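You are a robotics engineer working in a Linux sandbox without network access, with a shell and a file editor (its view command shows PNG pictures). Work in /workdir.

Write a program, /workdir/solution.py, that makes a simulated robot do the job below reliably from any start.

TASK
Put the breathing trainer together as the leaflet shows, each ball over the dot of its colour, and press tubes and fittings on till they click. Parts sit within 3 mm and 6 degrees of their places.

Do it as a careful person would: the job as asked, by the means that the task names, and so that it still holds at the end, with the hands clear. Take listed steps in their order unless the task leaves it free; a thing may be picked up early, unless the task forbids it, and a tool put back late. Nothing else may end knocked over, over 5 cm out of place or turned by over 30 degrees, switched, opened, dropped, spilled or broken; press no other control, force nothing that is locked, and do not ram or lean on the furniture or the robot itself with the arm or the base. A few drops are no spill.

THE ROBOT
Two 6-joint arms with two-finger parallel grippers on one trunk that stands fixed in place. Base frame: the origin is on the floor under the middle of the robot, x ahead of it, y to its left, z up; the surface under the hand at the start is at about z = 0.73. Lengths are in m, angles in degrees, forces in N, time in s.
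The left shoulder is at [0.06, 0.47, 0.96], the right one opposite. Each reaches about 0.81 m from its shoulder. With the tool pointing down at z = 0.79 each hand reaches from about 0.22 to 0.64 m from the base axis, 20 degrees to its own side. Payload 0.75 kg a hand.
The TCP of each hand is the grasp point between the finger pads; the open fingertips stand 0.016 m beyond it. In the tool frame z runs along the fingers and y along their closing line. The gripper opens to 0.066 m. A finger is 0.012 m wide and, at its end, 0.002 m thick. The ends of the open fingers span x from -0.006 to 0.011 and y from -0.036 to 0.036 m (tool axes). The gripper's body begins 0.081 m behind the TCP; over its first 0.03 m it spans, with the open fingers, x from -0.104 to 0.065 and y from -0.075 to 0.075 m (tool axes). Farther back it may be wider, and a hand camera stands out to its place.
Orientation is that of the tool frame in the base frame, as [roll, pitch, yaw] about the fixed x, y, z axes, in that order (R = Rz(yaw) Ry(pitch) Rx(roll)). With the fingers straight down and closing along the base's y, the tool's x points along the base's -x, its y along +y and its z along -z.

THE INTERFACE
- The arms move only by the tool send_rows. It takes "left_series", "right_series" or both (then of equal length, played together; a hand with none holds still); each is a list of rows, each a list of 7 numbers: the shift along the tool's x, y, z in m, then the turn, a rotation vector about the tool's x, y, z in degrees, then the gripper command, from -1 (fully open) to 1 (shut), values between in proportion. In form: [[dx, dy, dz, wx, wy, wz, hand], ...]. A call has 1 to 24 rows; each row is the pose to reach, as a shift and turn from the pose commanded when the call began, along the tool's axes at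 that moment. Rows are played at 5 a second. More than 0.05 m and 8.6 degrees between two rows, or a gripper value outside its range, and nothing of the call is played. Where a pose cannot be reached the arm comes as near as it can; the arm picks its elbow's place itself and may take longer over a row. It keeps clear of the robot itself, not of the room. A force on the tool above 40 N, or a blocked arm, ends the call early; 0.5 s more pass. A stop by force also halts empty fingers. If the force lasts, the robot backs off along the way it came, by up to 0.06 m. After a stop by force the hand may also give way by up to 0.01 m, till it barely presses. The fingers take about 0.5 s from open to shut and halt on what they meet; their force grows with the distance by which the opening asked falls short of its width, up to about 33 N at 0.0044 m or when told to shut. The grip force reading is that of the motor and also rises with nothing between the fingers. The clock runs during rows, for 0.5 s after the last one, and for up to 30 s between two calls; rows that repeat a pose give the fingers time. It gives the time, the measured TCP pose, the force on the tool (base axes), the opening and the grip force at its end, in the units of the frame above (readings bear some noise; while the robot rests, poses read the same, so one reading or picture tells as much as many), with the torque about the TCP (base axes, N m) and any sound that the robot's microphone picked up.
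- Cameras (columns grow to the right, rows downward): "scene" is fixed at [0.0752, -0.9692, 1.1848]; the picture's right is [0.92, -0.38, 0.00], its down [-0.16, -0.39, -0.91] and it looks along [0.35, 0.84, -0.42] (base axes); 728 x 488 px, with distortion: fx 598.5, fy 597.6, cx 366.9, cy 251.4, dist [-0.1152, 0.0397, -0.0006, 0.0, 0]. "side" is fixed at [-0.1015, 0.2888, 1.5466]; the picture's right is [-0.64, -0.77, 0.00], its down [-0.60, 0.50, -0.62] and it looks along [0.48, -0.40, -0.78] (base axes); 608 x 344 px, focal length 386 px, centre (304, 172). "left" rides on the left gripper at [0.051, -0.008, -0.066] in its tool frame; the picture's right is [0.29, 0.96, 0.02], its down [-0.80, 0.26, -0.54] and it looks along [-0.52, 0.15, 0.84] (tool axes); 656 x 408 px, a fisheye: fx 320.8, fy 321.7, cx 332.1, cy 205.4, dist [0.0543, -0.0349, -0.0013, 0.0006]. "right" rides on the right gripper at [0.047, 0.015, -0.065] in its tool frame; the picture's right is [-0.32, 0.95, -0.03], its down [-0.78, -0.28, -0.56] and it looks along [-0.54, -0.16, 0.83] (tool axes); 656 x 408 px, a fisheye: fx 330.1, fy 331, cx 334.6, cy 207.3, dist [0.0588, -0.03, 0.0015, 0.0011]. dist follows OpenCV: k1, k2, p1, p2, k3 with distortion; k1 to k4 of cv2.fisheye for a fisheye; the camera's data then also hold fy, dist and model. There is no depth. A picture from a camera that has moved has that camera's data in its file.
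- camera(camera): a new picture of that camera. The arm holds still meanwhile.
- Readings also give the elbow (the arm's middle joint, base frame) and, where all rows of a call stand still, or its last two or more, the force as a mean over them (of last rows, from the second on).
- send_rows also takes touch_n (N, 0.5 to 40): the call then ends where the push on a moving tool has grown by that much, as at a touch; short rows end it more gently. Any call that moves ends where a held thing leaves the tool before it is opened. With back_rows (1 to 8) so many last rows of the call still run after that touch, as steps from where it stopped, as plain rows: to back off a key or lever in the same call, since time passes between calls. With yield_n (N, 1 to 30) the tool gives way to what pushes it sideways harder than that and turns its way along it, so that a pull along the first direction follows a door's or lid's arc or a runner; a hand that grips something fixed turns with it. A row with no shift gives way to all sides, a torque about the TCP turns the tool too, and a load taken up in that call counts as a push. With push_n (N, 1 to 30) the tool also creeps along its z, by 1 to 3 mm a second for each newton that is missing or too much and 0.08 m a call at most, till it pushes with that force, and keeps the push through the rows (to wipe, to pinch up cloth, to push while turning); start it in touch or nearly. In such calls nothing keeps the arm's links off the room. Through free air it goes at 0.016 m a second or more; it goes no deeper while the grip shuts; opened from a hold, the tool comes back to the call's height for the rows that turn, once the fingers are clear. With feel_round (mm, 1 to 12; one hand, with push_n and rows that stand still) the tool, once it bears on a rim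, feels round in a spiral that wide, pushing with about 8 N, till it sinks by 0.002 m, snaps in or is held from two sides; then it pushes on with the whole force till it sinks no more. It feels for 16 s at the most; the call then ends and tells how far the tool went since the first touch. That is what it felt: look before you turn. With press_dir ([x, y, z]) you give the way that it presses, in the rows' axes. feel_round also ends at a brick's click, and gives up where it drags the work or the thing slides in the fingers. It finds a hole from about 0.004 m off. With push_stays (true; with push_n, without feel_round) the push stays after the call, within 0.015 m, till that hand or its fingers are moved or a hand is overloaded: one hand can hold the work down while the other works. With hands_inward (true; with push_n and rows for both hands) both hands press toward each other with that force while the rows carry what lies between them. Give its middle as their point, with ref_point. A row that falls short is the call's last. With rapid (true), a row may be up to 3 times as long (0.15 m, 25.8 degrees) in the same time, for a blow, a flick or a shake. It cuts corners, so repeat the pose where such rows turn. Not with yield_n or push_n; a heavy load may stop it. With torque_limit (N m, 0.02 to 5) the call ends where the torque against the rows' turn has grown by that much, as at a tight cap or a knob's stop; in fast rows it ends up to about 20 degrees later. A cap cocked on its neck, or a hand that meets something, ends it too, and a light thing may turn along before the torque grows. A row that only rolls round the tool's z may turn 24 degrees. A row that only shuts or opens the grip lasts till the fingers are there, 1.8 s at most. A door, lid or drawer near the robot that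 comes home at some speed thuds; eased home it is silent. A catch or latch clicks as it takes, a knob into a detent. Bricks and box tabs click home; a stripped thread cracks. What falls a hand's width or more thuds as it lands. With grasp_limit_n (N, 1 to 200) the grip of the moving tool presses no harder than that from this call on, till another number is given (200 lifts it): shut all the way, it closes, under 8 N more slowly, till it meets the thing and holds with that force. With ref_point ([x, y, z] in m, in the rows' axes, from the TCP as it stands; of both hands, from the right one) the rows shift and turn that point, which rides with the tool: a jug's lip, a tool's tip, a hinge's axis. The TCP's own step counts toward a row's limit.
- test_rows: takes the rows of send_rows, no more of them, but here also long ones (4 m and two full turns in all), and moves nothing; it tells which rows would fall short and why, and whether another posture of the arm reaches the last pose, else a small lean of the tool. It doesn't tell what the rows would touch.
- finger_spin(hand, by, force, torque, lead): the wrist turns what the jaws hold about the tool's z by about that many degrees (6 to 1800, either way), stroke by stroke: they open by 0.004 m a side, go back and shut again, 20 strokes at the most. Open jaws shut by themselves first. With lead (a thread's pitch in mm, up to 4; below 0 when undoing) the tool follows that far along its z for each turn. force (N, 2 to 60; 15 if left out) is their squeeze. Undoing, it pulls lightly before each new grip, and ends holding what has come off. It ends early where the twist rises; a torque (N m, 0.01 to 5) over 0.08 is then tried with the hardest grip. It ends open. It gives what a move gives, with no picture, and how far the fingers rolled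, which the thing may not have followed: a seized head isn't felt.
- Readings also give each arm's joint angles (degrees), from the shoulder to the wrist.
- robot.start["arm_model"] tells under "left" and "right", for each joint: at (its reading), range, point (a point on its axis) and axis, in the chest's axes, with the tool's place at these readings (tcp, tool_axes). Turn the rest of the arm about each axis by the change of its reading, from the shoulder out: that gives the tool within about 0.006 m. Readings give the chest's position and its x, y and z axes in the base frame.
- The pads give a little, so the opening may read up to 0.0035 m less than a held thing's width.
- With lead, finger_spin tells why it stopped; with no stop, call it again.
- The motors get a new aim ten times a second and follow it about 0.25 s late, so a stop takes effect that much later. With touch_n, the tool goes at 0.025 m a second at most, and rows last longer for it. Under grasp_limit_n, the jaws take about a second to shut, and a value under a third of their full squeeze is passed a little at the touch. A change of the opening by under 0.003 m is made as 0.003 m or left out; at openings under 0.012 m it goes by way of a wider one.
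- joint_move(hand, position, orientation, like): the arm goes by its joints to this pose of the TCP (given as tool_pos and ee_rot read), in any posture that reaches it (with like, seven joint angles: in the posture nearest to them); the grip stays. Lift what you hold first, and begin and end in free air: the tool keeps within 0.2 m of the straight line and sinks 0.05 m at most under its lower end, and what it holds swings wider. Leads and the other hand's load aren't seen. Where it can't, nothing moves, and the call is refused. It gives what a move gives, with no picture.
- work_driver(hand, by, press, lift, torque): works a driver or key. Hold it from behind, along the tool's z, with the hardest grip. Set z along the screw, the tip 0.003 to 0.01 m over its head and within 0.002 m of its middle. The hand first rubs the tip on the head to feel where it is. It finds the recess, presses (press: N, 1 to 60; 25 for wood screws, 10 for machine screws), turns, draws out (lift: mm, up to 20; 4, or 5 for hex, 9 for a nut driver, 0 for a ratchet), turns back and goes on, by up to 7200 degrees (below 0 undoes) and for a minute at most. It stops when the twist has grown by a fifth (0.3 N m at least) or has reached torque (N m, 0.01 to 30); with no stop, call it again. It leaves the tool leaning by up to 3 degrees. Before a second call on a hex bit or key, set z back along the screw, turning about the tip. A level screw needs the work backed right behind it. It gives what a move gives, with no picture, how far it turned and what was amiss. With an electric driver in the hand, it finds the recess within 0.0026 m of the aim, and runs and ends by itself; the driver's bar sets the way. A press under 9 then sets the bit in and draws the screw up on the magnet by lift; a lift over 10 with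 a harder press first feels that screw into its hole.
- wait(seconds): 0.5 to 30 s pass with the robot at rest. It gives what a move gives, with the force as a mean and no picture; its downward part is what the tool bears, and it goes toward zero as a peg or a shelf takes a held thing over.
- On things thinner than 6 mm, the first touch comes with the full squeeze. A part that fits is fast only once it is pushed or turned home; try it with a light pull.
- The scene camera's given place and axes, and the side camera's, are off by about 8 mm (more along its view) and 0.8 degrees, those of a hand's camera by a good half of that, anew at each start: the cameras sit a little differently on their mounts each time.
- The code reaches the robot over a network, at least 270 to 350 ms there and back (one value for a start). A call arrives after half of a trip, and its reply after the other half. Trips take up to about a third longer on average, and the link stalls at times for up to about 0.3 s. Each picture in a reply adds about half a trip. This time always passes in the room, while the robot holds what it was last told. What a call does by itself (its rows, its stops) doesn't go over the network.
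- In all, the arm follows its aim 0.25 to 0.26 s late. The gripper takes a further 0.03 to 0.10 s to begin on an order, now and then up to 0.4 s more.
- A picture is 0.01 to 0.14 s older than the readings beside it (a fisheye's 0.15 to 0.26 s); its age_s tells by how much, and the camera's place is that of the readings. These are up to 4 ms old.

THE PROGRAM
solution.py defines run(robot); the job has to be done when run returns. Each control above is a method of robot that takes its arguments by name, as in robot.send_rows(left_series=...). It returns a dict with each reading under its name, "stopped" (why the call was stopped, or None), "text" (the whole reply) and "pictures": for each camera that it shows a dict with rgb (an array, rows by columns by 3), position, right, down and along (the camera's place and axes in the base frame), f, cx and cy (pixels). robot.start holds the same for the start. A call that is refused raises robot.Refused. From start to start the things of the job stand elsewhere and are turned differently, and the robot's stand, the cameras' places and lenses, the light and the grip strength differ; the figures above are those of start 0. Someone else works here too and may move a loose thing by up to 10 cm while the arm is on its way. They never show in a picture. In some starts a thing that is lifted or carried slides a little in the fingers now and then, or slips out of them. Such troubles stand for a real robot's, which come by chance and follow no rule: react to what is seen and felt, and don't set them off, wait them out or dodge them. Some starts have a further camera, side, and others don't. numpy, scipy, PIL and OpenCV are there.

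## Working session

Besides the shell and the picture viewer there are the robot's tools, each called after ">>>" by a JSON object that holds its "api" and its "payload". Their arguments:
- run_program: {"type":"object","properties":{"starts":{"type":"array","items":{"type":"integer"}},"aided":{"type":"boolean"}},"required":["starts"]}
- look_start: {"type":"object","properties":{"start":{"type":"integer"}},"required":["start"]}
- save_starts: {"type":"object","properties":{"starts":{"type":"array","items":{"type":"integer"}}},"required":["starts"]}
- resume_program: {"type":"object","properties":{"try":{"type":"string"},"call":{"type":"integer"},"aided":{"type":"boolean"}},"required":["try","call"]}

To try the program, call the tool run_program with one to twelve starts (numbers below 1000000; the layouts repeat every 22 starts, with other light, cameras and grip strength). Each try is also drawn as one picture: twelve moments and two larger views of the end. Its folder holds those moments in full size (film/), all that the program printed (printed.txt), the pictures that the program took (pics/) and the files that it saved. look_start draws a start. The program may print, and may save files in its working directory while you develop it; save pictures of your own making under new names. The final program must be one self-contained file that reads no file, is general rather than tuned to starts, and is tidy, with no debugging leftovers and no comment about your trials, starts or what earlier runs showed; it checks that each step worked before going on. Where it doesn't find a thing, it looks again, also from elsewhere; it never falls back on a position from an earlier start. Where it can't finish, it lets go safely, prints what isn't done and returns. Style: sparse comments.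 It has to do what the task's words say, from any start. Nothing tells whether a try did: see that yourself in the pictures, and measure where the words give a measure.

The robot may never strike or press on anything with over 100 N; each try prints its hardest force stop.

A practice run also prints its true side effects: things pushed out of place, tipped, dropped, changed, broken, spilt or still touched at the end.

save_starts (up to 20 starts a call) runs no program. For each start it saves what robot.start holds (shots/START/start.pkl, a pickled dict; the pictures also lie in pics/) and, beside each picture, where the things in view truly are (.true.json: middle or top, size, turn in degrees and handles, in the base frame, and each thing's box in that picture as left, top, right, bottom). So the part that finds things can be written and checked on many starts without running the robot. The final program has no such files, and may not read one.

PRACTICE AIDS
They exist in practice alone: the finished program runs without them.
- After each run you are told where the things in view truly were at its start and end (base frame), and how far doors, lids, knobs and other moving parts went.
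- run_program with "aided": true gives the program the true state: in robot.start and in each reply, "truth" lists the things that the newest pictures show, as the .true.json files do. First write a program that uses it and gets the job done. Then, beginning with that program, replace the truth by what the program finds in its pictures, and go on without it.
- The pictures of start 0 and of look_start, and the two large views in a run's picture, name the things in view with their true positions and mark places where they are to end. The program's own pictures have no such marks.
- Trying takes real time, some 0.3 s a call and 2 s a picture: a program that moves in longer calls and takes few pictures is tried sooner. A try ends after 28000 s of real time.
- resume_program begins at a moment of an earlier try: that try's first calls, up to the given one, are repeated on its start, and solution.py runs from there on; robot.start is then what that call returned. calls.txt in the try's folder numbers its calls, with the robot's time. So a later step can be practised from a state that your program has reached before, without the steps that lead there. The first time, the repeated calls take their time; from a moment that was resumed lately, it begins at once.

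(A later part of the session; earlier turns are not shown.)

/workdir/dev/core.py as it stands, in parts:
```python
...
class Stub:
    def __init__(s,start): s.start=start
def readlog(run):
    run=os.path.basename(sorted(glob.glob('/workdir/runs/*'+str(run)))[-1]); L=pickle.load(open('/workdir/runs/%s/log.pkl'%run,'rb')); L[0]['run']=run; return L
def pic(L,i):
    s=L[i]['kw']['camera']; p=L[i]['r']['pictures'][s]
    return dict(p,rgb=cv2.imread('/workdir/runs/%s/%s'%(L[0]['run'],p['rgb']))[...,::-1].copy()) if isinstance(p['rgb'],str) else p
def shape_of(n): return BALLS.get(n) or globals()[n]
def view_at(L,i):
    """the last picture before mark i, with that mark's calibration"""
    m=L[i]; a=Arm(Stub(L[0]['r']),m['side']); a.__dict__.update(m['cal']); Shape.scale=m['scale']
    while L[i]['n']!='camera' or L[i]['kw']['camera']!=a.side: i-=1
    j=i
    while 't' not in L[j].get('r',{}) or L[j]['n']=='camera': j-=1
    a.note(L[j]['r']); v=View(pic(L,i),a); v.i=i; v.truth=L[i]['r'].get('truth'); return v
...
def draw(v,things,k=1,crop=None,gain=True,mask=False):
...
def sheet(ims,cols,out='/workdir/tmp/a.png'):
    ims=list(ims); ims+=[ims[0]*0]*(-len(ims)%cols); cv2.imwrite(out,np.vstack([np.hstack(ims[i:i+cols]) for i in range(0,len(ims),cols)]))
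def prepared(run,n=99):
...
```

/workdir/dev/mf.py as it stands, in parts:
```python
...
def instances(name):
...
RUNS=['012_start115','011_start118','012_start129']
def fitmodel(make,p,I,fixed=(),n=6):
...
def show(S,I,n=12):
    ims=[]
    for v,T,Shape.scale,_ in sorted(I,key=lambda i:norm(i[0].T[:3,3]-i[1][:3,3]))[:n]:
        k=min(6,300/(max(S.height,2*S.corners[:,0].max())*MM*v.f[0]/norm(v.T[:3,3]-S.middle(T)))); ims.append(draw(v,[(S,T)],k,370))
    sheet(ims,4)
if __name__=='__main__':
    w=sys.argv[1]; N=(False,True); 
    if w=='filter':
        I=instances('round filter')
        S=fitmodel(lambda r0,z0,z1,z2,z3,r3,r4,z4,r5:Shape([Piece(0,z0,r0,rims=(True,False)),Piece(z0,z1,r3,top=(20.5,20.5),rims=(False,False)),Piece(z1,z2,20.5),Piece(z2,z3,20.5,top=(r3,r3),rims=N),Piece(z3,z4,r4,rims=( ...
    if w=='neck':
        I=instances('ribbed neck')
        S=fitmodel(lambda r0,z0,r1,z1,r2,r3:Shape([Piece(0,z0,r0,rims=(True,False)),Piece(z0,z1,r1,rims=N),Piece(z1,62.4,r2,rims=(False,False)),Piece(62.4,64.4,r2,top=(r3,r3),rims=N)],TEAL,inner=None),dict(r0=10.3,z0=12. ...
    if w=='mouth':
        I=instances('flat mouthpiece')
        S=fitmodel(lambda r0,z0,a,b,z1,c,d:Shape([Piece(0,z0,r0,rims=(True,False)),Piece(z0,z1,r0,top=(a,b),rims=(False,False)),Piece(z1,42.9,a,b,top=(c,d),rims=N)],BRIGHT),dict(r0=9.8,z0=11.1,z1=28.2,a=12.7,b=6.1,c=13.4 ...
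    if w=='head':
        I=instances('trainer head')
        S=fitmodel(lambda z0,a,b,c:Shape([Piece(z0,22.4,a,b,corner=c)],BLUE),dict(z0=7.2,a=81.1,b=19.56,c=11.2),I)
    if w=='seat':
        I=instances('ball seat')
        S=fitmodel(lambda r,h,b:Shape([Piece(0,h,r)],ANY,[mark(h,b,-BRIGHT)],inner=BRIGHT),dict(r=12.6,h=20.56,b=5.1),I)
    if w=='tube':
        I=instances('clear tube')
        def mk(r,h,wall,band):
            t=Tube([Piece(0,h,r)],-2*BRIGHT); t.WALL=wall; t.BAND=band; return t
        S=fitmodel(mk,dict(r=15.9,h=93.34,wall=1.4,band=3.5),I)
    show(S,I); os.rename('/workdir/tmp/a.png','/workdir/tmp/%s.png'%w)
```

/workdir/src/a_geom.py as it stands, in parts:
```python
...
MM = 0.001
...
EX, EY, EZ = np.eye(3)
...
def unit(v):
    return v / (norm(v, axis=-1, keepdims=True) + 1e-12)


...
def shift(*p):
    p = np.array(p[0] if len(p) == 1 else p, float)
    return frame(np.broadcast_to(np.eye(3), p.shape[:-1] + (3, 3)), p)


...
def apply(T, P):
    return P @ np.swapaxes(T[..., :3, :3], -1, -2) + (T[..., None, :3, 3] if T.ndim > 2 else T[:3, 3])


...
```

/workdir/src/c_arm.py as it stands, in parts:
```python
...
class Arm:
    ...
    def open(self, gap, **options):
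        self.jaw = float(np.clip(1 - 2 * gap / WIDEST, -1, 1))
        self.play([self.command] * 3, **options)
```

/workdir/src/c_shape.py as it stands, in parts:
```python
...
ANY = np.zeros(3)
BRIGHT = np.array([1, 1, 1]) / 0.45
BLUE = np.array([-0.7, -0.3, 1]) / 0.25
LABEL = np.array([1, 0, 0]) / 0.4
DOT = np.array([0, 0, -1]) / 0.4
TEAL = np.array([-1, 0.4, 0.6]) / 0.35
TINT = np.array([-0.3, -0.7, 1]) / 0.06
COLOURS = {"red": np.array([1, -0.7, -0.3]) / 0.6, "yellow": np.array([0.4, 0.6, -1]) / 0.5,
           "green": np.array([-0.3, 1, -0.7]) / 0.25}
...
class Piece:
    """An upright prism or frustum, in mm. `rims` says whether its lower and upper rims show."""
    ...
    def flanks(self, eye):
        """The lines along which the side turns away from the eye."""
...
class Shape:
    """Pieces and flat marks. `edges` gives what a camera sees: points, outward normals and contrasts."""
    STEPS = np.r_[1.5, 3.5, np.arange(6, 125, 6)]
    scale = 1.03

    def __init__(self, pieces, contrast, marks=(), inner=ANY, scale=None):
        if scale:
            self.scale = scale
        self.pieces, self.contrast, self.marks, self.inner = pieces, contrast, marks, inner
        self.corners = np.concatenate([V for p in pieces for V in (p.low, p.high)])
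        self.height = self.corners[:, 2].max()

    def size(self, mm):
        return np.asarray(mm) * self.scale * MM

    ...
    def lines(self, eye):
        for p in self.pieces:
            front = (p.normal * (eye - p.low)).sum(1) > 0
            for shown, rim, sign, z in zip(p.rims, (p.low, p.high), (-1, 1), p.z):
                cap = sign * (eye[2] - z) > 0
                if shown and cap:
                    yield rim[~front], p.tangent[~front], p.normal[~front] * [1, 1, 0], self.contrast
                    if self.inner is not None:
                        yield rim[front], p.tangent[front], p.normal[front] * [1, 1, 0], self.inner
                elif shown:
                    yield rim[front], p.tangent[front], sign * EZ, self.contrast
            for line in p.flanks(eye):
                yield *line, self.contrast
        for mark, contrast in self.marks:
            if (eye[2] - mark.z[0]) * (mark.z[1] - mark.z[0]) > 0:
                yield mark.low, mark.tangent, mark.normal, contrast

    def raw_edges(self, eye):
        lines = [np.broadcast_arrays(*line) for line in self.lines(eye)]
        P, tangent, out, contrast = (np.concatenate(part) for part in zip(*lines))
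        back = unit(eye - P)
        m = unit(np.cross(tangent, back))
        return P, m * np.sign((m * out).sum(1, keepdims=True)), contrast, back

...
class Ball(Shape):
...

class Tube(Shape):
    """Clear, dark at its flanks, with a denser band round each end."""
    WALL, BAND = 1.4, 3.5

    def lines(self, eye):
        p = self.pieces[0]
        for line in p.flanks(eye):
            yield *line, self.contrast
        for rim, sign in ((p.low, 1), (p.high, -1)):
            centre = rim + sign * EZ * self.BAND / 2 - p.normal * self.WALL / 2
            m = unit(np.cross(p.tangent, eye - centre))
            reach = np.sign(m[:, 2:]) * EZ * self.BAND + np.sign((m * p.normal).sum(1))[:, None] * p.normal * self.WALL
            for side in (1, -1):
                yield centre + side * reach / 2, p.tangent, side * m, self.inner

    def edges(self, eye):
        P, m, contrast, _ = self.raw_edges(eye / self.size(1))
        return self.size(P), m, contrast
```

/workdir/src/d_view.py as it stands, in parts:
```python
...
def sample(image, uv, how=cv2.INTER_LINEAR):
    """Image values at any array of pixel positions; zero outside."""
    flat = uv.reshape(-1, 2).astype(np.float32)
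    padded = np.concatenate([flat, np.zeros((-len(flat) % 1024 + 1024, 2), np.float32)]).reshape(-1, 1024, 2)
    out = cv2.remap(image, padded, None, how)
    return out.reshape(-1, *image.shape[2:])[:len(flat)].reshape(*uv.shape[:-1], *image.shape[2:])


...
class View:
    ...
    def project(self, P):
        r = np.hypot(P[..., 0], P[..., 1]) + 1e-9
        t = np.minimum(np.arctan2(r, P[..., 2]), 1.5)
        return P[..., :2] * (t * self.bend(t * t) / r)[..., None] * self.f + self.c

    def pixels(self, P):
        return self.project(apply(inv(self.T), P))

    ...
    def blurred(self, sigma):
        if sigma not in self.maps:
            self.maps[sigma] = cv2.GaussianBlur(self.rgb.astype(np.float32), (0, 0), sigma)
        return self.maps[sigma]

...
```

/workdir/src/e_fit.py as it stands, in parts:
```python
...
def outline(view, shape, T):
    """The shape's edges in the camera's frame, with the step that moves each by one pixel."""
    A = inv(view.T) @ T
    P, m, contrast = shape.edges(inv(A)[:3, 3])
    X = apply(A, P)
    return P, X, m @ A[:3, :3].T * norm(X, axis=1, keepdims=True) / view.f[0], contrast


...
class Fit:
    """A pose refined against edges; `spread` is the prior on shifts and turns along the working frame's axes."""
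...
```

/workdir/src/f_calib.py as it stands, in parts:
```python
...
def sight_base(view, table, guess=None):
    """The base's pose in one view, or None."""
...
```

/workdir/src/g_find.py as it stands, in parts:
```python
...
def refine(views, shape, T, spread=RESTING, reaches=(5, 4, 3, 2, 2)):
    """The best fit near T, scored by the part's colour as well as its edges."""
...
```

View /workdir/tmp/filter.png

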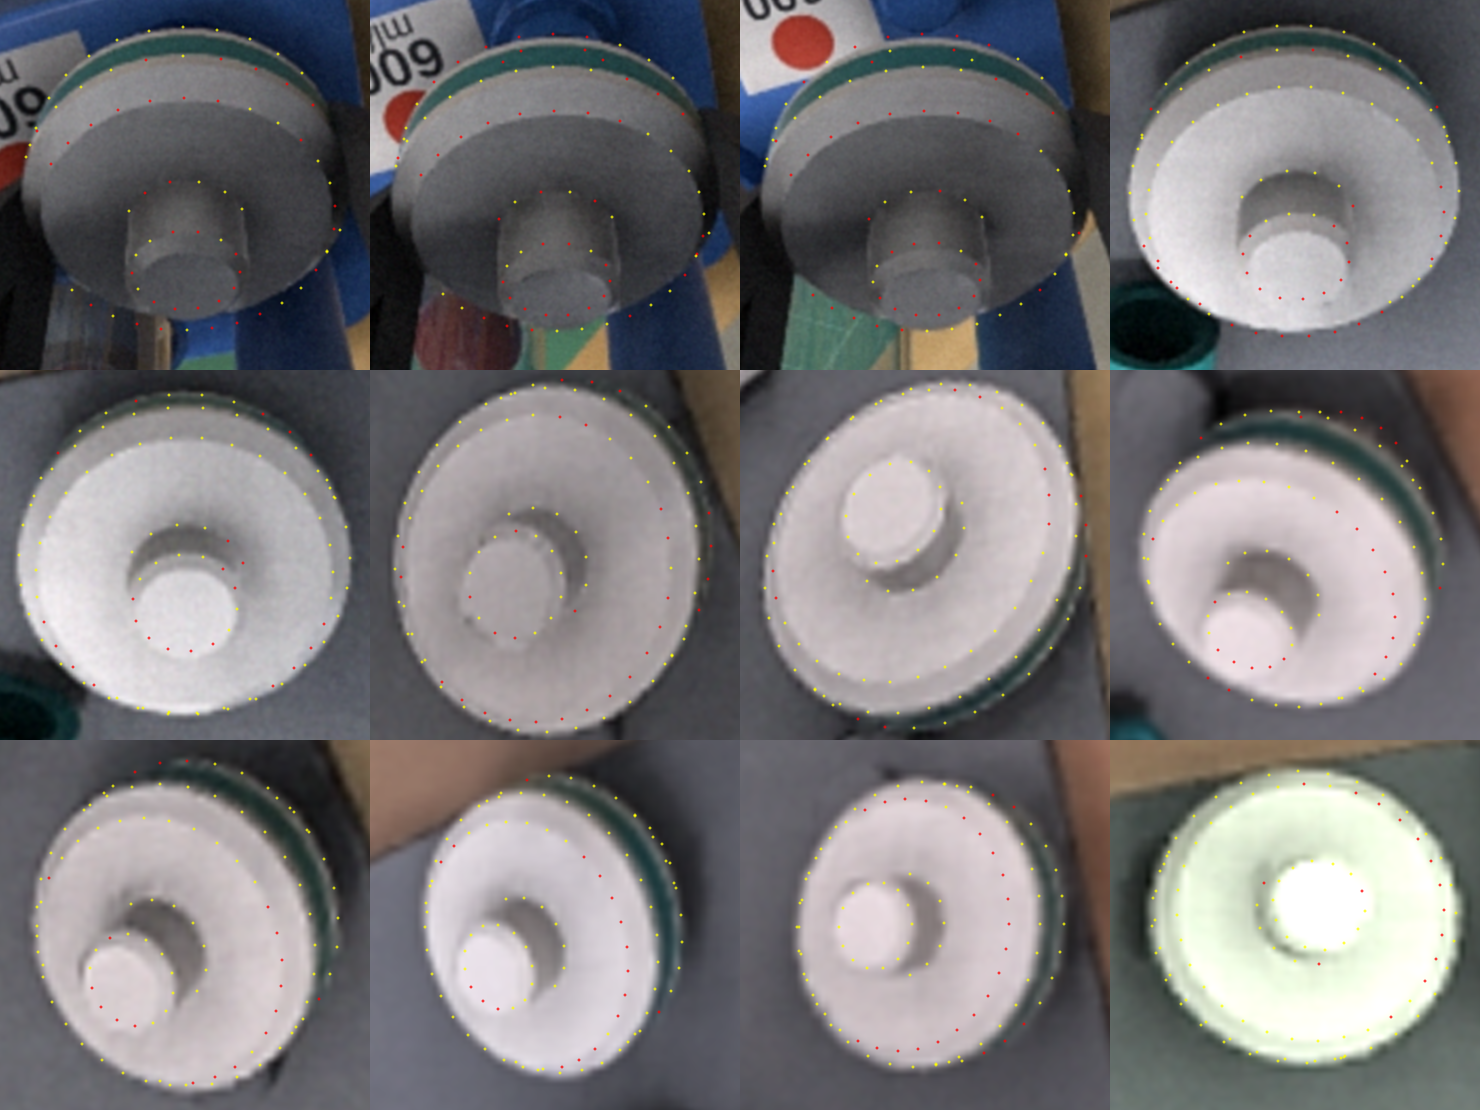

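View /workdir/tmp/tube.png

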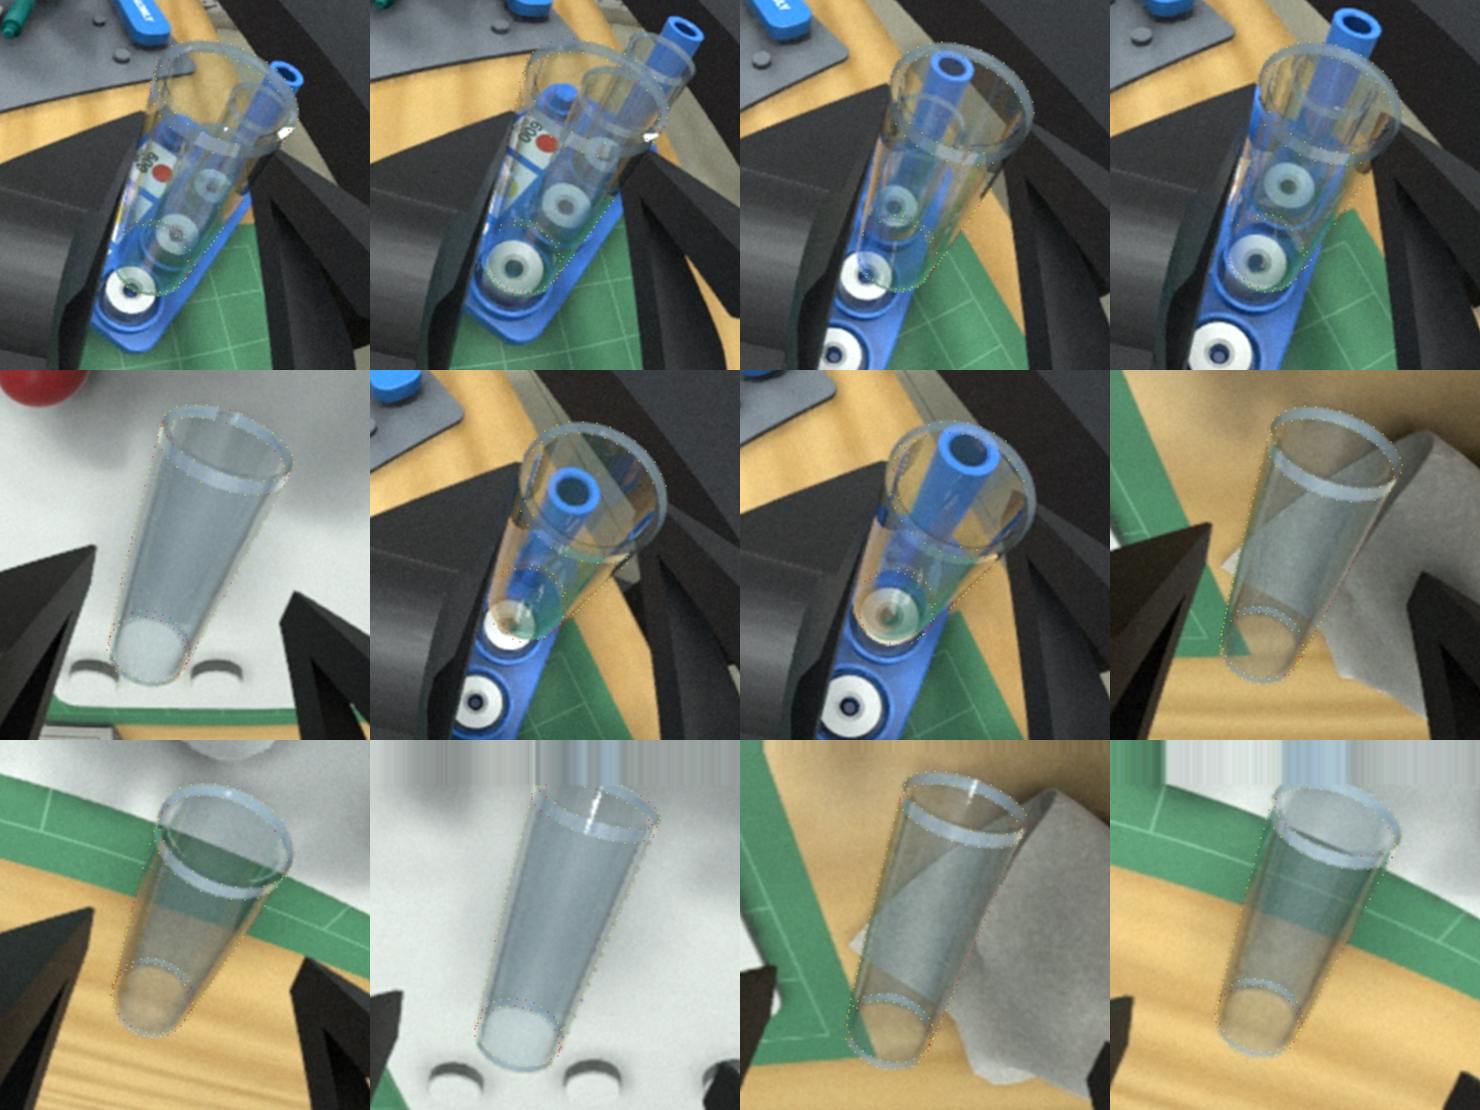

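```bash
cd /workdir; python - <<'E'
s=open('src/c_shape.py').read()
s=s.replace("scale = 1.03","scale = 0.965")
s=s.replace('''    def __init__(self, pieces, contrast, marks=(), inner=ANY, scale=None):
        if scale:
            self.scale = scale
        self.pieces, self.contrast, self.marks, self.inner = pieces, contrast, marks, inner
''','''    def __init__(self, pieces, contrast=ANY, marks=(), bands=(), inner=ANY, scale=None):
        if scale:
            self.scale = scale
        self.pieces, self.contrast, self.marks, self.bands, self.inner = pieces, contrast, marks, bands, inner
''')
s=s.replace('''                yield mark.low, mark.tangent, mark.normal, contrast
''','''                yield mark.low, mark.tangent, mark.normal, contrast
        for band, contrast in self.bands:
            front = (band.normal * unit(eye - band.low)).sum(1) > 0.2
            for rim, sign in ((band.low, -1), (band.high, 1)):
                yield rim[front], band.tangent[front], sign * EZ, contrast
''')
a=s.index('class Tube(Shape)')
s=s[:a]+'''class Tube(Shape):
    """Clear, dark at its flanks, with a band round each end that shows all the way round."""

    def lines(self, eye):
        for line in self.pieces[0].flanks(eye):
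            yield *line, self.contrast
        for band, contrast in self.bands:
            yield band.low, band.tangent, -EZ, contrast
            yield band.high, band.tangent, EZ, contrast

    def edges(self, eye):
        P, m, contrast, _ = self.raw_edges(eye / self.size(1))
        return self.size(P), m, contrast
'''
open('src/c_shape.py','w').write(s)
s=open('src/f_calib.py').read().replace('1.03','0.965'); open('src/f_calib.py','w').write(s)
s=open('dev/core.py').read().replace('1.03','0.965').replace("Shape.scale=m['scale']","Shape.scale=m['scale']").replace("L[0]['run']=run; return L","L[0]['run']=run\n    for e in L:\n        if run<'018' and 'scale' in e: e['scale']*=168/180\n    return L"); open('dev/core.py','w').write(s)
open('src/c_parts.py','w').write('''

PLATE, POST_AT, SPIGOT_AT = 16.4, (-68.9, 20), (-60.6, -28.6)
COLLARS = [(20 + 46.4 * k, 20) for k in (-1, 0, 1)]
DOTS = [(x, -17.3) for x, _ in COLLARS]
LOW, HIGH, NEITHER = (True, False), (False, True), (False, False)


def mark(z, hx, contrast, facing=1, **shape):
    return Piece(z, z + facing * 0.1, hx, **shape), contrast * facing


BASE = Shape([Piece(0, PLATE, 90, 48.7, corner=14), Piece(PLATE, 117.5, 10.7, at=POST_AT, rims=HIGH),
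              Piece(PLATE, 25, 12, at=SPIGOT_AT, rims=HIGH), Piece(25, 35, 7.3, at=SPIGOT_AT, rims=HIGH),
              *[Piece(PLATE, 27.3, 20.7, at=at, rims=HIGH) for at in COLLARS]], BLUE,
             [*[mark(PLATE, 7.8, DOT, at=at) for at in DOTS],
              *[mark(PLATE, 20.4, LABEL, hy=18.4, corner=0, at=(x, -25.35)) for x, _ in DOTS],
              mark(117.5, 6.5, -BRIGHT, at=POST_AT)], inner=None)
SEAT = Shape([Piece(0, 22, 13.5)], ANY, [mark(22, 5.3, -BRIGHT)], inner=BRIGHT)
TUBE = Tube([Piece(0, 100, 17)], -2 * BRIGHT, bands=[(Piece(z, z + 4, 17), ANY) for z in (0, 96)])
TUBE_CORE = Shape([Piece(1, 99, 14.5)], TINT, inner=None)
BALLS = {name: Ball([Piece(0, 24, 12)], contrast) for name, contrast in COLOURS.items()}
HEAD = Shape([Piece(9.8, 24, 87, 20.8, corner=14)], BLUE)
FILTER = Shape([Piece(0, 14, 12, rims=LOW), Piece(16, 25, 22), Piece(25, 28, 22, top=(19, 19), rims=HIGH), Piece(28, 38, 7.5)], ANY)
NECK = Shape([Piece(0, 13, 11.4, rims=LOW), Piece(13, 59, 11, rims=HIGH), Piece(59, 67, 6, rims=NEITHER),
              Piece(67, 69, 6, top=(4.7, 4.7), rims=HIGH)], TEAL, inner=None)
MOUTHPIECE = Shape([Piece(0, 12, 10.4, rims=LOW), Piece(12, 30, 10.4, top=(14.1, 5.5), rims=NEITHER),
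                    Piece(30, 46, 14.1, 5.5, top=(14.3, 5.5), rims=HIGH)], BRIGHT)

BOARDS = [Shape([Piece(0, 6, 135, 100, corner=11, rims=HIGH)], contrast)
          for contrast in (np.array([0.6, 0, 0.4]) / 0.3, np.array([-1, 0, 0.3]) / 0.3)]
LEAFLET = Shape([Piece(-3, 0, 210, 148.5, corner=0, rims=HIGH)], BLUE * 2,
                [mark(0, 62, BLUE, hy=33, corner=10, at=(98, -103))], scale=1.0)

# Where a part is gripped: its axis, the heights along it, how far the fingertips pass it, and its width there.
HOLDS = {BASE: (POST_AT, [100], 7, 21.5), SEAT: ((0, 0), [18.5], 3.5, 27), TUBE: ((0, 0), [86, 75], 8, 34),
         HEAD: ((0, 0), [17], 5, 42), FILTER: ((0, 0), [21], 5, 44), NECK: ((0, 0), [47, 36], 5, 22),
         MOUTHPIECE: ((0, 0), [29], 5, 25), **{ball: ((0, 0), [12], 4.5, 24) for ball in BALLS.values()}}
''')
s=open('dev/mf.py').read()
a=s.index("    w=sys.argv[1]"); b=s.index("    show(S,I)")
s=s[:a]+'''    w=sys.argv[1]
    if w=='filter':
        I=instances('round filter')
        S=fitmodel(lambda r0,z1,z2,z3,r3,r4,z4,r5,b0,b1,r2:Shape([Piece(0,14,r0,rims=LOW),Piece(z1,z2,r2,rims=LOW),Piece(z2,z3,r2,top=(r3,r3),rims=HIGH),Piece(z3,z4,r4,rims=LOW),Piece(z4,38,r4,top=(r5,r5),rims=HIGH)],ANY,bands=[(Piece(b0,b1,r2),TEAL)]),dict(r0=11.9,z1=16.1,z2=24.9,z3=28.1,r3=19.1,r4=7.8,z4=36.2,r5=6.4,b0=17.5,b1=23.5,r2=21.95),I,['z3'],10)
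    if w=='base':
        I=[]
        for run in RUNS+['012_start118']:
            L=readlog(run); q=None
            for i,m in enumerate(L[:120]):
                if m['n']=='mark' and m['what'] in('sight','base') and m['shape']=='BASE' and m['score']>.6: I.append([view_at(L,i),m['T'],m['scale'],m['T']])
        for run in ['009_start%d'%s for s in range(110,121)]:
            arms,views,L,table,B=prepared(run)
            for v in views:
                f=sight_base(v,table,B) if norm(v.T[:3,3]-B[:3,3])<.32 else None
                if f: I.append([v,f.T,Shape.scale,f.T])
        print(len(I))
        def mk(t,w,c,px,py,pz,pr,pi,sx,sy,s1,sr1,s2,sr2,sr3,cx,cd,cy,cz,cr,ci,dy,dr,lx,ly,lc):
            C=[(cx+cd*k,cy) for k in(-1,0,1)]
            return Shape([Piece(0,t,90,w,corner=c),Piece(t,pz,pr,at=(px,py),rims=HIGH),Piece(t,s1,sr1,at=(sx,sy),rims=HIGH),Piece(s1,s2,sr2,at=(sx,sy),top=(sr3,sr3),rims=HIGH),*[Piece(t,cz,cr,at=a,rims=HIGH) for a in C]],BLUE,
              [*[mark(t,dr,DOT,at=(x,dy)) for x,_ in C],*[mark(t,lx,LABEL,hy=ly,corner=0,at=(x,lc)) for x,_ in C],mark(pz,pi,-BRIGHT,at=(px,py)),*[mark(cz,ci,-BRIGHT,at=a) for a in C]],inner=BRIGHT)
        S=fitmodel(mk,dict(t=16.4,w=48.7,c=14.1,px=-68.9,py=20,pz=117.5,pr=10.7,pi=6.55,sx=-60.6,sy=-28.6,s1=25,sr1=12.1,s2=35,sr2=8.1,sr3=7.3,cx=20,cd=46.4,cy=20,cz=27.3,cr=20.7,ci=18.5,dy=-17.3,dr=7.8,lx=20.4,ly=18.4,lc=-25.35),I,['sr2'],8)
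'''+s[b:]
open('dev/mf.py','w').write(s)
E
rm runs/*/cal.pkl; cd dev; export OMP_NUM_THREADS=1; python - <<'E'
from core import *
from multiprocessing import Pool
def f(r): prepared(r)
Pool(2).map(f,['009_start%d'%s for s in range(110,121)])
E
python mf.py filter > ../tmp/1.txt & python mf.py base; wait; cat ../tmp/1.txt
```

```text
009_start112 [0, 0, 0, 0, 0, 0, 0, 0, 0, 0, 0, 0, 0, 0, 0, 0] [ 0.47 -0.06  0.74] 0.9537947738899653
009_start113 [0, 0, 0, 0, 0, 0, 0, 0, 0, 0, 0, 0, 0, 0, 0, 0] [ 0.42 -0.07  0.73] 0.9241894880197231
009_start114 [0, 0, 0, 0, 0, 0, 0, 0, 0, 0, 0, 0, 0] [ 0.43 -0.07  0.74] 0.9700618297149732
009_start115 [0, 0, 0, 0, 0, 0, 1, 1, 1, 1, 1, 1, 1, 1] [ 0.33 -0.08  0.74] 0.9637572351954883
009_start118 [0, 0, 0, 0, 0, 0, 0, 0, 0, 0, 0, 0, 0, 0, 0, 0] [ 0.37 -0.13  0.73] 0.9384106827058669
009_start119 [0, 0, 0, 0, 0, 0, 0, 0, 0, 0, 0, 0, 0] [ 0.4  -0.03  0.74] 0.9765513332442045
009_start110 [0, 0, 0, 0, 0, 0, 1, 1, 1, 1, 1, 1, 1, 1, 1] [ 0.38 -0.27  0.73] 0.9261933068659453
009_start111 [0, 0, 0, 0, 0, 0, 0, 0, 0, 0, 0, 0, 0] [ 0.42 -0.03  0.73] 0.9456406295077828
009_start116 [0, 0, 0, 0, 0, 0, 0, 0, 0, 0, 0, 0, 0, 0, 0, 0] [ 0.48 -0.07  0.72] 0.9315261427017436
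009_start117 [0, 0, 0, 0, 0, 0, 0, 0, 0, 0, 0, 0, 0, 0] [ 0.38 -0.2   0.73] 1.0009580667260194
009_start120 [0, 0, 0, 0, 0, 0, 0, 0, 0, 0, 0, 0, 0, 0, 0] [ 0.5  -0.01  0.73] 0.9757479277384373
106
0.633 t=16.09 w=48.76 c=13.91 px=-68.63 py=20.05 pz=116.72 pr=10.96 pi=6.85 sx=-60.54 sy=-28.46 s1=23.69 sr1=12.25 s2=34.63 sr3=7.61 cx=20.10 cd=46.40 cy=20.04 cz=27.53 cr=21.02 ci=18.24 dy=-17.33 dr=7.88 lx=20.33 ly=18.36 lc=-25.39
0.671 t=16.07 w=48.77 c=13.82 px=-68.61 py=20.04 pz=116.72 pr=10.98 pi=6.96 sx=-60.52 sy=-28.43 s1=22.93 sr1=12.11 s2=34.67 sr3=7.65 cx=20.10 cd=46.41 cy=20.05 cz=27.75 cr=21.09 ci=18.16 dy=-17.33 dr=7.87 lx=20.35 ly=18.37 lc=-25.39
0.675 t=16.05 w=48.77 c=13.79 px=-68.59 py=20.03 pz=116.72 pr=10.99 pi=7.00 sx=-60.51 sy=-28.41 s1=22.36 sr1=11.88 s2=34.70 sr3=7.65 cx=20.11 cd=46.41 cy=20.05 cz=27.79 cr=21.10 ci=18.14 dy=-17.33 dr=7.87 lx=20.34 ly=18.37 lc=-25.39
0.676 t=16.03 w=48.78 c=13.79 px=-68.59 py=20.03 pz=116.72 pr=10.99 pi=7.02 sx=-60.52 sy=-28.40 s1=21.92 sr1=11.67 s2=34.71 sr3=7.65 cx=20.12 cd=46.42 cy=20.05 cz=27.78 cr=21.10 ci=18.13 dy=-17.33 dr=7.87 lx=20.35 ly=18.37 lc=-25.39
0.681 t=16.04 w=48.77 c=13.79 px=-68.59 py=20.03 pz=116.72 pr=10.99 pi=7.02 sx=-60.53 sy=-28.39 s1=21.59 sr1=11.51 s2=34.75 sr3=7.64 cx=20.11 cd=46.42 cy=20.06 cz=27.79 cr=21.10 ci=18.12 dy=-17.33 dr=7.87 lx=20.35 ly=18.37 lc=-25.39
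0.681 t=16.03 w=48.77 c=13.79 px=-68.59 py=20.03 pz=116.72 pr=10.99 pi=7.03 sx=-60.54 sy=-28.38 s1=21.37 sr1=11.40 s2=34.77 sr3=7.63 cx=20.11 cd=46.42 cy=20.06 cz=27.79 cr=21.10 ci=18.12 dy=-17.33 dr=7.87 lx=20.35 ly=18.37 lc=-25.39
0.682 t=16.04 w=48.77 c=13.77 px=-68.59 py=20.03 pz=116.72 pr=10.99 pi=7.03 sx=-60.52 sy=-28.38 s1=21.22 sr1=11.34 s2=34.79 sr3=7.63 cx=20.11 cd=46.42 cy=20.05 cz=27.79 cr=21.10 ci=18.12 dy=-17.33 dr=7.87 lx=20.34 ly=18.37 lc=-25.39
0.682 t=16.05 w=48.77 c=13.79 px=-68.58 py=20.02 pz=116.73 pr=10.98 pi=7.03 sx=-60.52 sy=-28.38 s1=21.17 sr1=11.29 s2=34.81 sr3=7.63 cx=20.11 cd=46.41 cy=20.05 cz=27.80 cr=21.10 ci=18.12 dy=-17.33 dr=7.87 lx=20.34 ly=18.37 lc=-25.39
0.360 r0=12.10 z1=15.90 z2=24.90 r3=19.42 r4=7.66 z4=36.20 r5=6.63 b0=17.95 b1=23.74 r2=22.09
0.390 r0=12.38 z1=15.79 z2=24.90 r3=19.60 r4=7.62 z4=36.20 r5=6.77 b0=18.19 b1=23.77 r2=22.15
0.398 r0=12.53 z1=15.76 z2=24.90 r3=19.73 r4=7.58 z4=36.20 r5=6.87 b0=18.30 b1=23.84 r2=22.15
0.402 r0=12.58 z1=15.81 z2=24.90 r3=19.87 r4=7.53 z4=36.20 r5=6.93 b0=18.37 b1=23.95 r2=22.14
0.403 r0=12.58 z1=15.83 z2=24.90 r3=19.99 r4=7.49 z4=36.20 r5=6.98 b0=18.43 b1=24.01 r2=22.12
0.403 r0=12.59 z1=15.83 z2=24.90 r3=20.11 r4=7.42 z4=36.20 r5=7.05 b0=18.41 b1=23.99 r2=22.10
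0.408 r0=12.58 z1=15.86 z2=24.90 r3=20.26 r4=7.39 z4=36.20 r5=7.10 b0=18.42 b1=23.96 r2=22.06
0.409 r0=12.58 z1=15.95 z2=24.90 r3=20.39 r4=7.36 z4=36.20 r5=7.12 b0=18.46 b1=23.97 r2=22.05
0.405 r0=12.55 z1=15.99 z2=24.90 r3=20.54 r4=7.33 z4=36.20 r5=7.08 b0=18.49 b1=24.03 r2=22.01
0.408 r0=12.51 z1=16.03 z2=24.90 r3=20.65 r4=7.29 z4=36.20 r5=7.05 b0=18.51 b1=24.06 r2=21.98
```

```bash
cd /workdir/dev; cat > t8.py <<'E'
from core import *
L=readlog('012_start115'); ims=[]
for i in [j for j,m in enumerate(L) if m['n']=='mark' and m['what']=='after' and m['shape'] in('FILTER','NECK') and m['side']=='right']+[812,821,841,119]:
    m=L[i]; v=view_at(L,i); B=m.get('base',m['T']); p=apply(B,BASE.size([*SPIGOT_AT,40])); k=min(9,norm(v.T[:3,3]-p)*20)
    im=draw(v,[],k); ims.append(cv2.getRectSubPix(im,(490,490),tuple(map(float,(v.pixels(p)+.5)*k)))); print(i,k)
sheet(ims,3)
E
python t8.py
```

```text
785 2.8805309906035994
853 1.973434358682336
812 2.1931711176652318
821 1.940796226711896
841 1.4716449579229718
119 5.258947751897976
```

View /workdir/tmp/a.png

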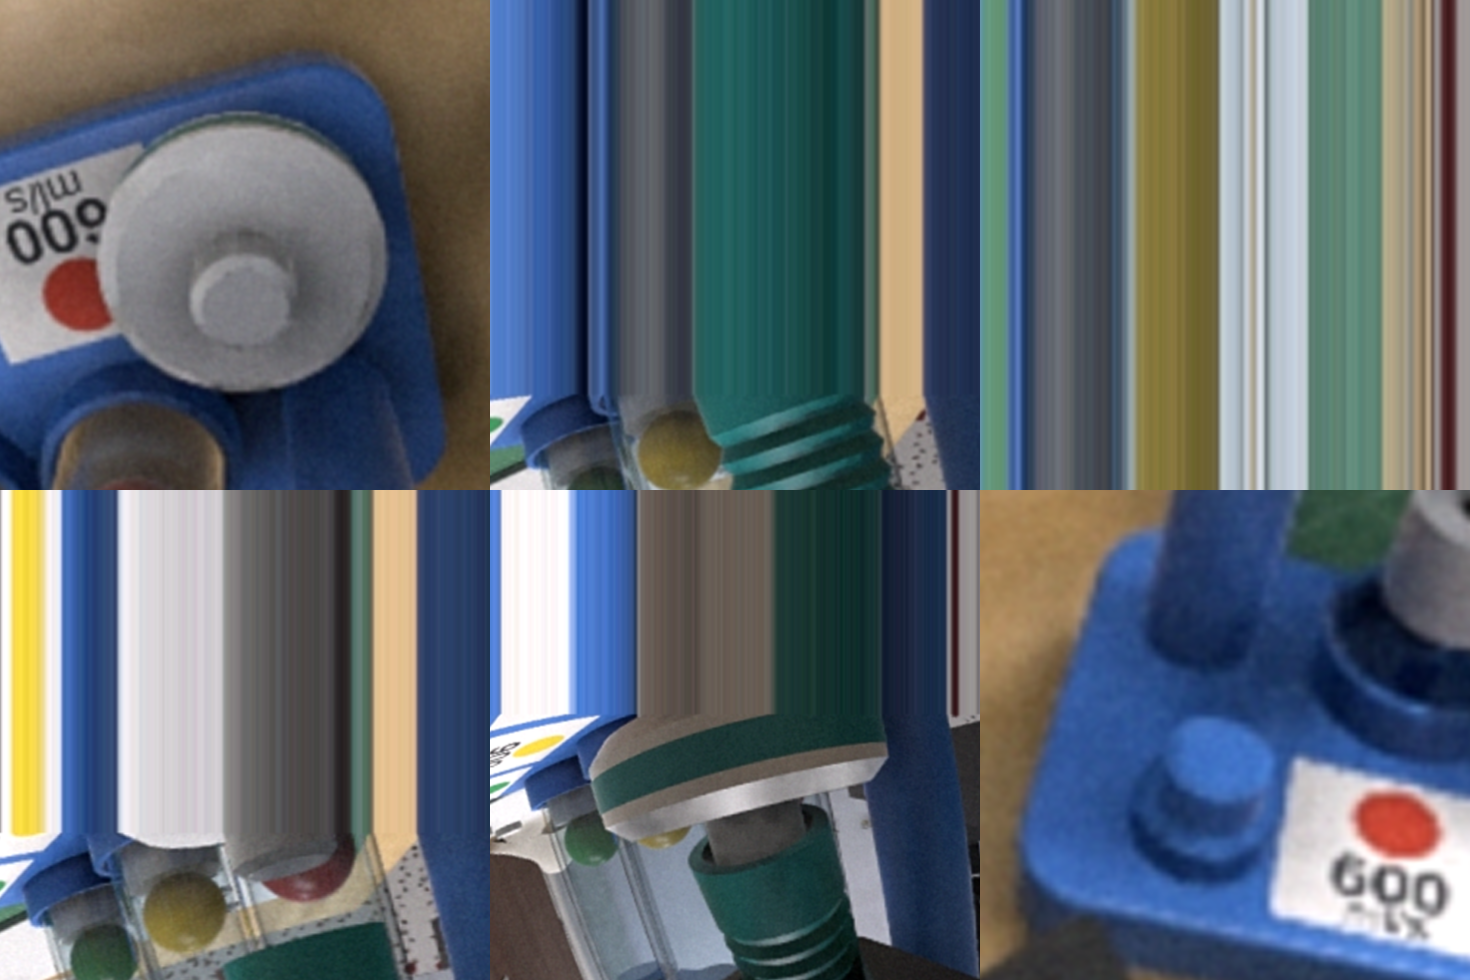

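```bash
cd /workdir/dev; python - <<'E'
s=open('mf.py').read()
a=s.index("        I=instances('round filter')"); b=s.index("    if w=='base'")
s=s[:a]+'''        I=instances('round filter'); L=readlog('012_start115')
        mk=lambda z1,z2,z3,r3,r4,z4,r5,b1,r2,r1,z5:Shape([Piece(0,12,11.5,rims=LOW),Piece(z1,z2,r2,rims=NEITHER),Piece(z2,z3,r2,top=(r3,r3)),Piece(z3,z4,r4,rims=LOW),Piece(z4,z5,r4,top=(r5,r5),rims=HIGH)],ANY,[mark(z2,r2,ANY),mark(z4,r4,ANY)],bands=[(Piece(z1,b1,r1),TEAL)])
        p=dict(z1=16.1,z2=23.1,z3=26.6,r3=18.1,r4=7.5,z4=35.7,r5=6.1,b1=21.5,r2=21.6,r1=21.95,z5=38)
        for i in (785,841,821):
            m=L[i]; v=view_at(L,i); T=m.get('base',m['T'])@shift(BASE.size([*SPIGOT_AT,26.5])); I.append([v,T,Shape.scale,T])
        for ins in I:
            v,T,Shape.scale,_=ins; ins[1]=ins[3]=max((Fit([v],mk(**p),T@shift(0,0,z*MM),[.002]*3+[.03]*3,(9,6,4,3,2)) for z in(-2,0,2)),key=lambda f:f.score).T
        S=fitmodel(mk,p,I,['z5'],10)
'''+s[b:]
open('mf.py','w').write(s)
E
python mf.py filter
```

```text
0.502 z1=16.06 z2=23.08 z3=26.61 r3=18.66 r4=7.42 z4=36.30 r5=6.15 b1=21.15 r2=22.01 r1=21.56
0.554 z1=15.89 z2=22.95 z3=26.48 r3=18.93 r4=7.33 z4=36.45 r5=6.14 b1=20.97 r2=21.98 r1=21.24
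0.566 z1=15.86 z2=22.90 z3=26.45 r3=19.01 r4=7.31 z4=36.52 r5=6.13 b1=20.89 r2=21.99 r1=21.21
0.568 z1=15.85 z2=22.85 z3=26.44 r3=19.02 r4=7.32 z4=36.58 r5=6.10 b1=20.86 r2=21.99 r1=21.20
0.569 z1=15.82 z2=22.84 z3=26.42 r3=19.05 r4=7.33 z4=36.59 r5=6.09 b1=20.83 r2=21.99 r1=21.20
0.570 z1=15.81 z2=22.81 z3=26.41 r3=19.06 r4=7.34 z4=36.60 r5=6.06 b1=20.80 r2=22.00 r1=21.21
0.569 z1=15.78 z2=22.80 z3=26.38 r3=19.07 r4=7.34 z4=36.60 r5=6.05 b1=20.78 r2=21.99 r1=21.19
0.570 z1=15.78 z2=22.80 z3=26.36 r3=19.10 r4=7.34 z4=36.60 r5=6.05 b1=20.77 r2=22.00 r1=21.20
0.570 z1=15.79 z2=22.80 z3=26.34 r3=19.12 r4=7.34 z4=36.60 r5=6.05 b1=20.79 r2=22.00 r1=21.21
0.569 z1=15.78 z2=22.78 z3=26.30 r3=19.15 r4=7.34 z4=36.59 r5=6.06 b1=20.77 r2=22.00 r1=21.20
```

View /workdir/tmp/filter.png

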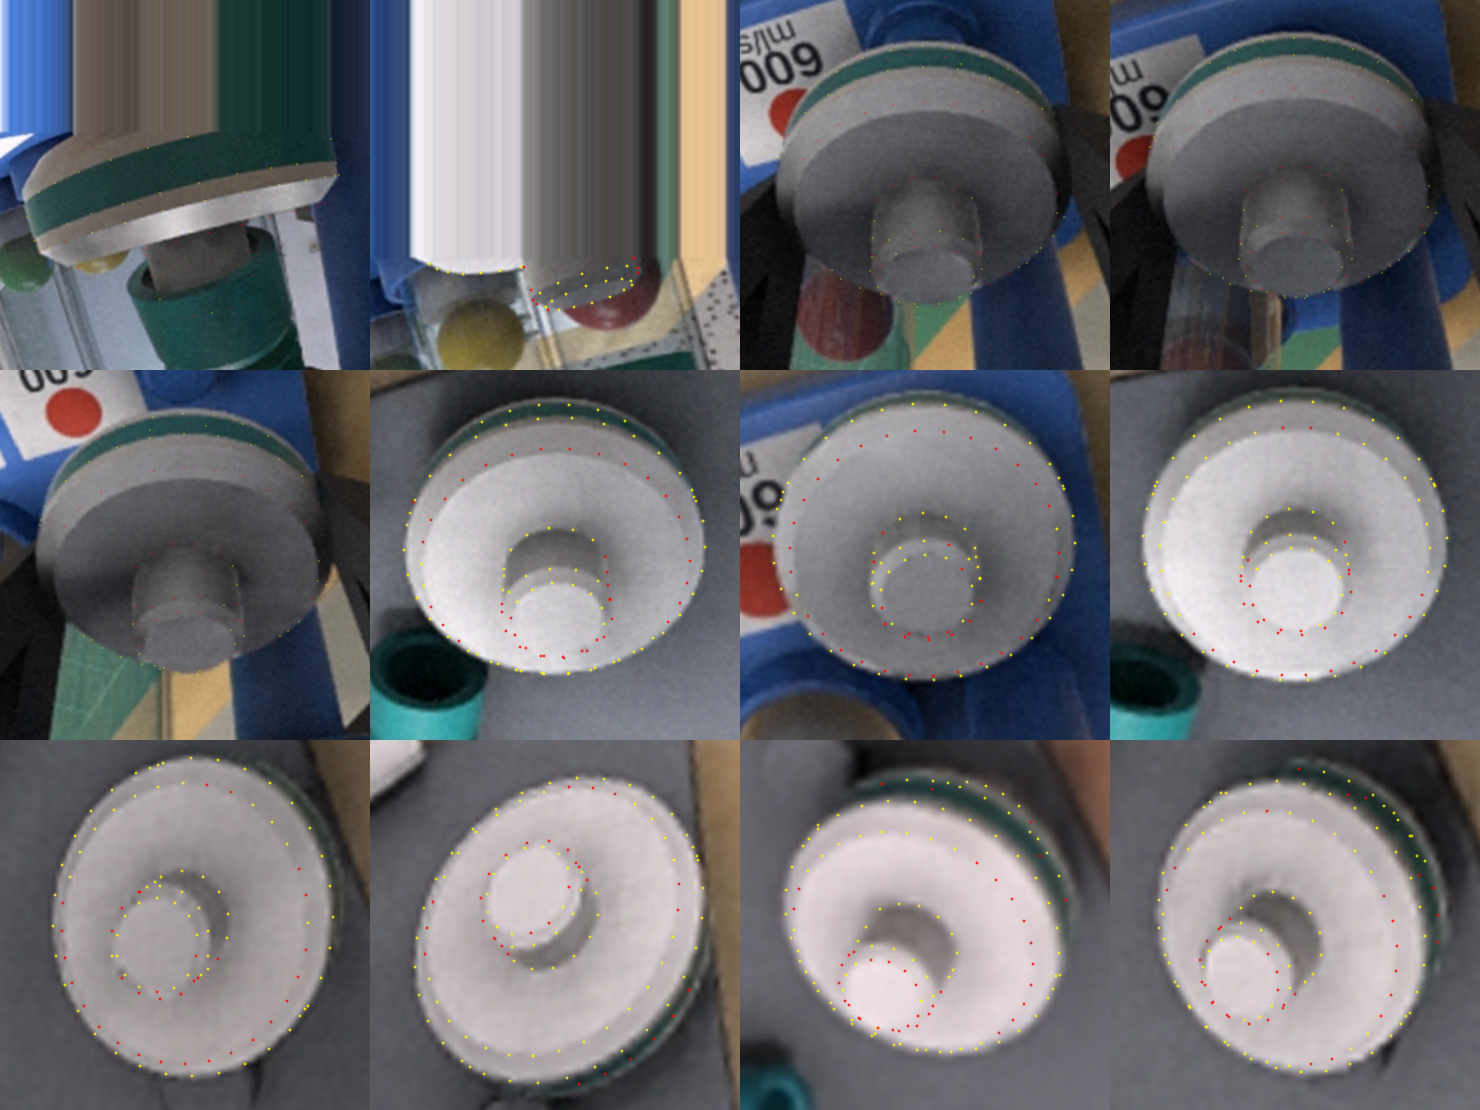

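```bash
cd /workdir; python - <<'E'
s=open('src/c_shape.py').read()
s=s.replace("yield rim[front], p.tangent[front], sign * EZ, self.contrast","yield rim[front], p.tangent[front], sign * (p.high - p.low)[front], self.contrast")
open('src/c_shape.py','w').write(s)
s=open('src/c_parts.py').read()
a=s.index('BASE = Shape'); b=s.index('SEAT = ')
s=s[:a]+'''BASE = Shape([Piece(0, PLATE, 90, 48.8, corner=14), Piece(PLATE, 116.7, 11, at=POST_AT, rims=HIGH),
              Piece(PLATE, 21.5, 11.5, at=SPIGOT_AT, rims=HIGH), Piece(21.5, 34.8, 7.8, at=SPIGOT_AT, rims=HIGH),
              *[Piece(PLATE, 27.8, 21.1, at=at, rims=HIGH) for at in COLLARS]], BLUE,
             [*[mark(PLATE, 7.85, DOT, at=at) for at in DOTS],
              *[mark(PLATE, 20.35, LABEL, hy=18.35, corner=0, at=(x, -25.4)) for x, _ in DOTS],
              *[mark(27.8, 18.1, -BRIGHT, at=at) for at in COLLARS], mark(116.7, 7, -BRIGHT, at=POST_AT)], inner=None)
'''+s[b:]
s=s.replace("16.4, (-68.9, 20), (-60.6, -28.6)","16, (-68.6, 20), (-60.5, -28.4)").replace("(20 + 46.4","(20.1 + 46.4")
a=s.index('FILTER = Shape'); b=s.index('NECK = ')
s=s[:a]+'''FILTER = Shape([Piece(0, 11.5, 11.5, rims=LOW), Piece(11.5, 15, 19, top=(22, 22), rims=LOW), Piece(15, 23, 22, rims=NEITHER),
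                Piece(23, 26.5, 22, top=(19, 19)), Piece(26.5, 36.5, 7.3, rims=LOW), Piece(36.5, 38, 7.3, top=(6, 6), rims=HIGH)],
               bands=[(Piece(16, 21, 21.6), TEAL)])
'''+s[b:]
s=s.replace("mark(22, 5.3, -BRIGHT)","mark(22, 5.2, -BRIGHT)")
open('src/c_parts.py','w').write(s)
E
cd dev; cat > t9.py <<'E'
from mf import *
from scipy.optimize import minimize
I=instances('clear tube'); D={0:[],1:[]}; N={0:[],1:[]}; rng=np.random.default_rng(0)
for v,T,Shape.scale,_ in I:
    f=refine([v],TUBE,T,[.001]*3+[.02]*3,(3,2,2))
    for store,TT in((D,f.T),(N,shift(*rng.normal(size=3)*.008)@f.T)):
        P,X,step,con=outline(v,TUBE,TT); a,b=(v.project(X+k*1.5*step) for k in(-1,1)); ok=sample(v.clear,a,0)*sample(v.clear,b,0)>0
        d=np.log((sample(v.blurred(.8),a)+8)/(sample(v.blurred(.8),b)+8))
        for k in(0,1): store[k].append(d[ok&(con.any(1)==k)])
for k in(0,1):
    d=np.concatenate(D[k]); n=np.concatenate(N[k]); n=np.r_[n,-n]
    w=minimize(lambda w:-np.tanh(d@w).mean()/np.sqrt((np.tanh(n@w)**2).mean()+.05)+1e-5*w@w,np.array([-1,0,1.])).x
    print(k,w,np.tanh(d@w).mean(),np.tanh(n@w).std(),np.median(d,0)*100); print(np.percentile([np.tanh(x@w).mean() for x in D[k] if len(x)],[0,10,25,50,75]))
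    for w in(TINT,-2*BRIGHT): print('  ',np.tanh(d@w).mean(),np.tanh(n@w).std())
E
python t9.py
```

```text
0 [ -2.56 -20.21  23.19] 0.38904742959999367 0.5015653405667087 [2.14 3.35 5.8 ]
[-0.22  0.05  0.29  0.4   0.53]
   0.33132861876977715 0.44090906618097736
   -0.20166885229854065 0.5957462847664919
1 [  2.93 -21.    11.82] 0.7021596411610682 0.4577516142472197 [-16.46 -14.16 -12.26]
[-0.71  0.49  0.65  0.74  0.81]
   0.2533428654534319 0.3948378477052202
   0.7089061909188475 0.6418304427037885
```

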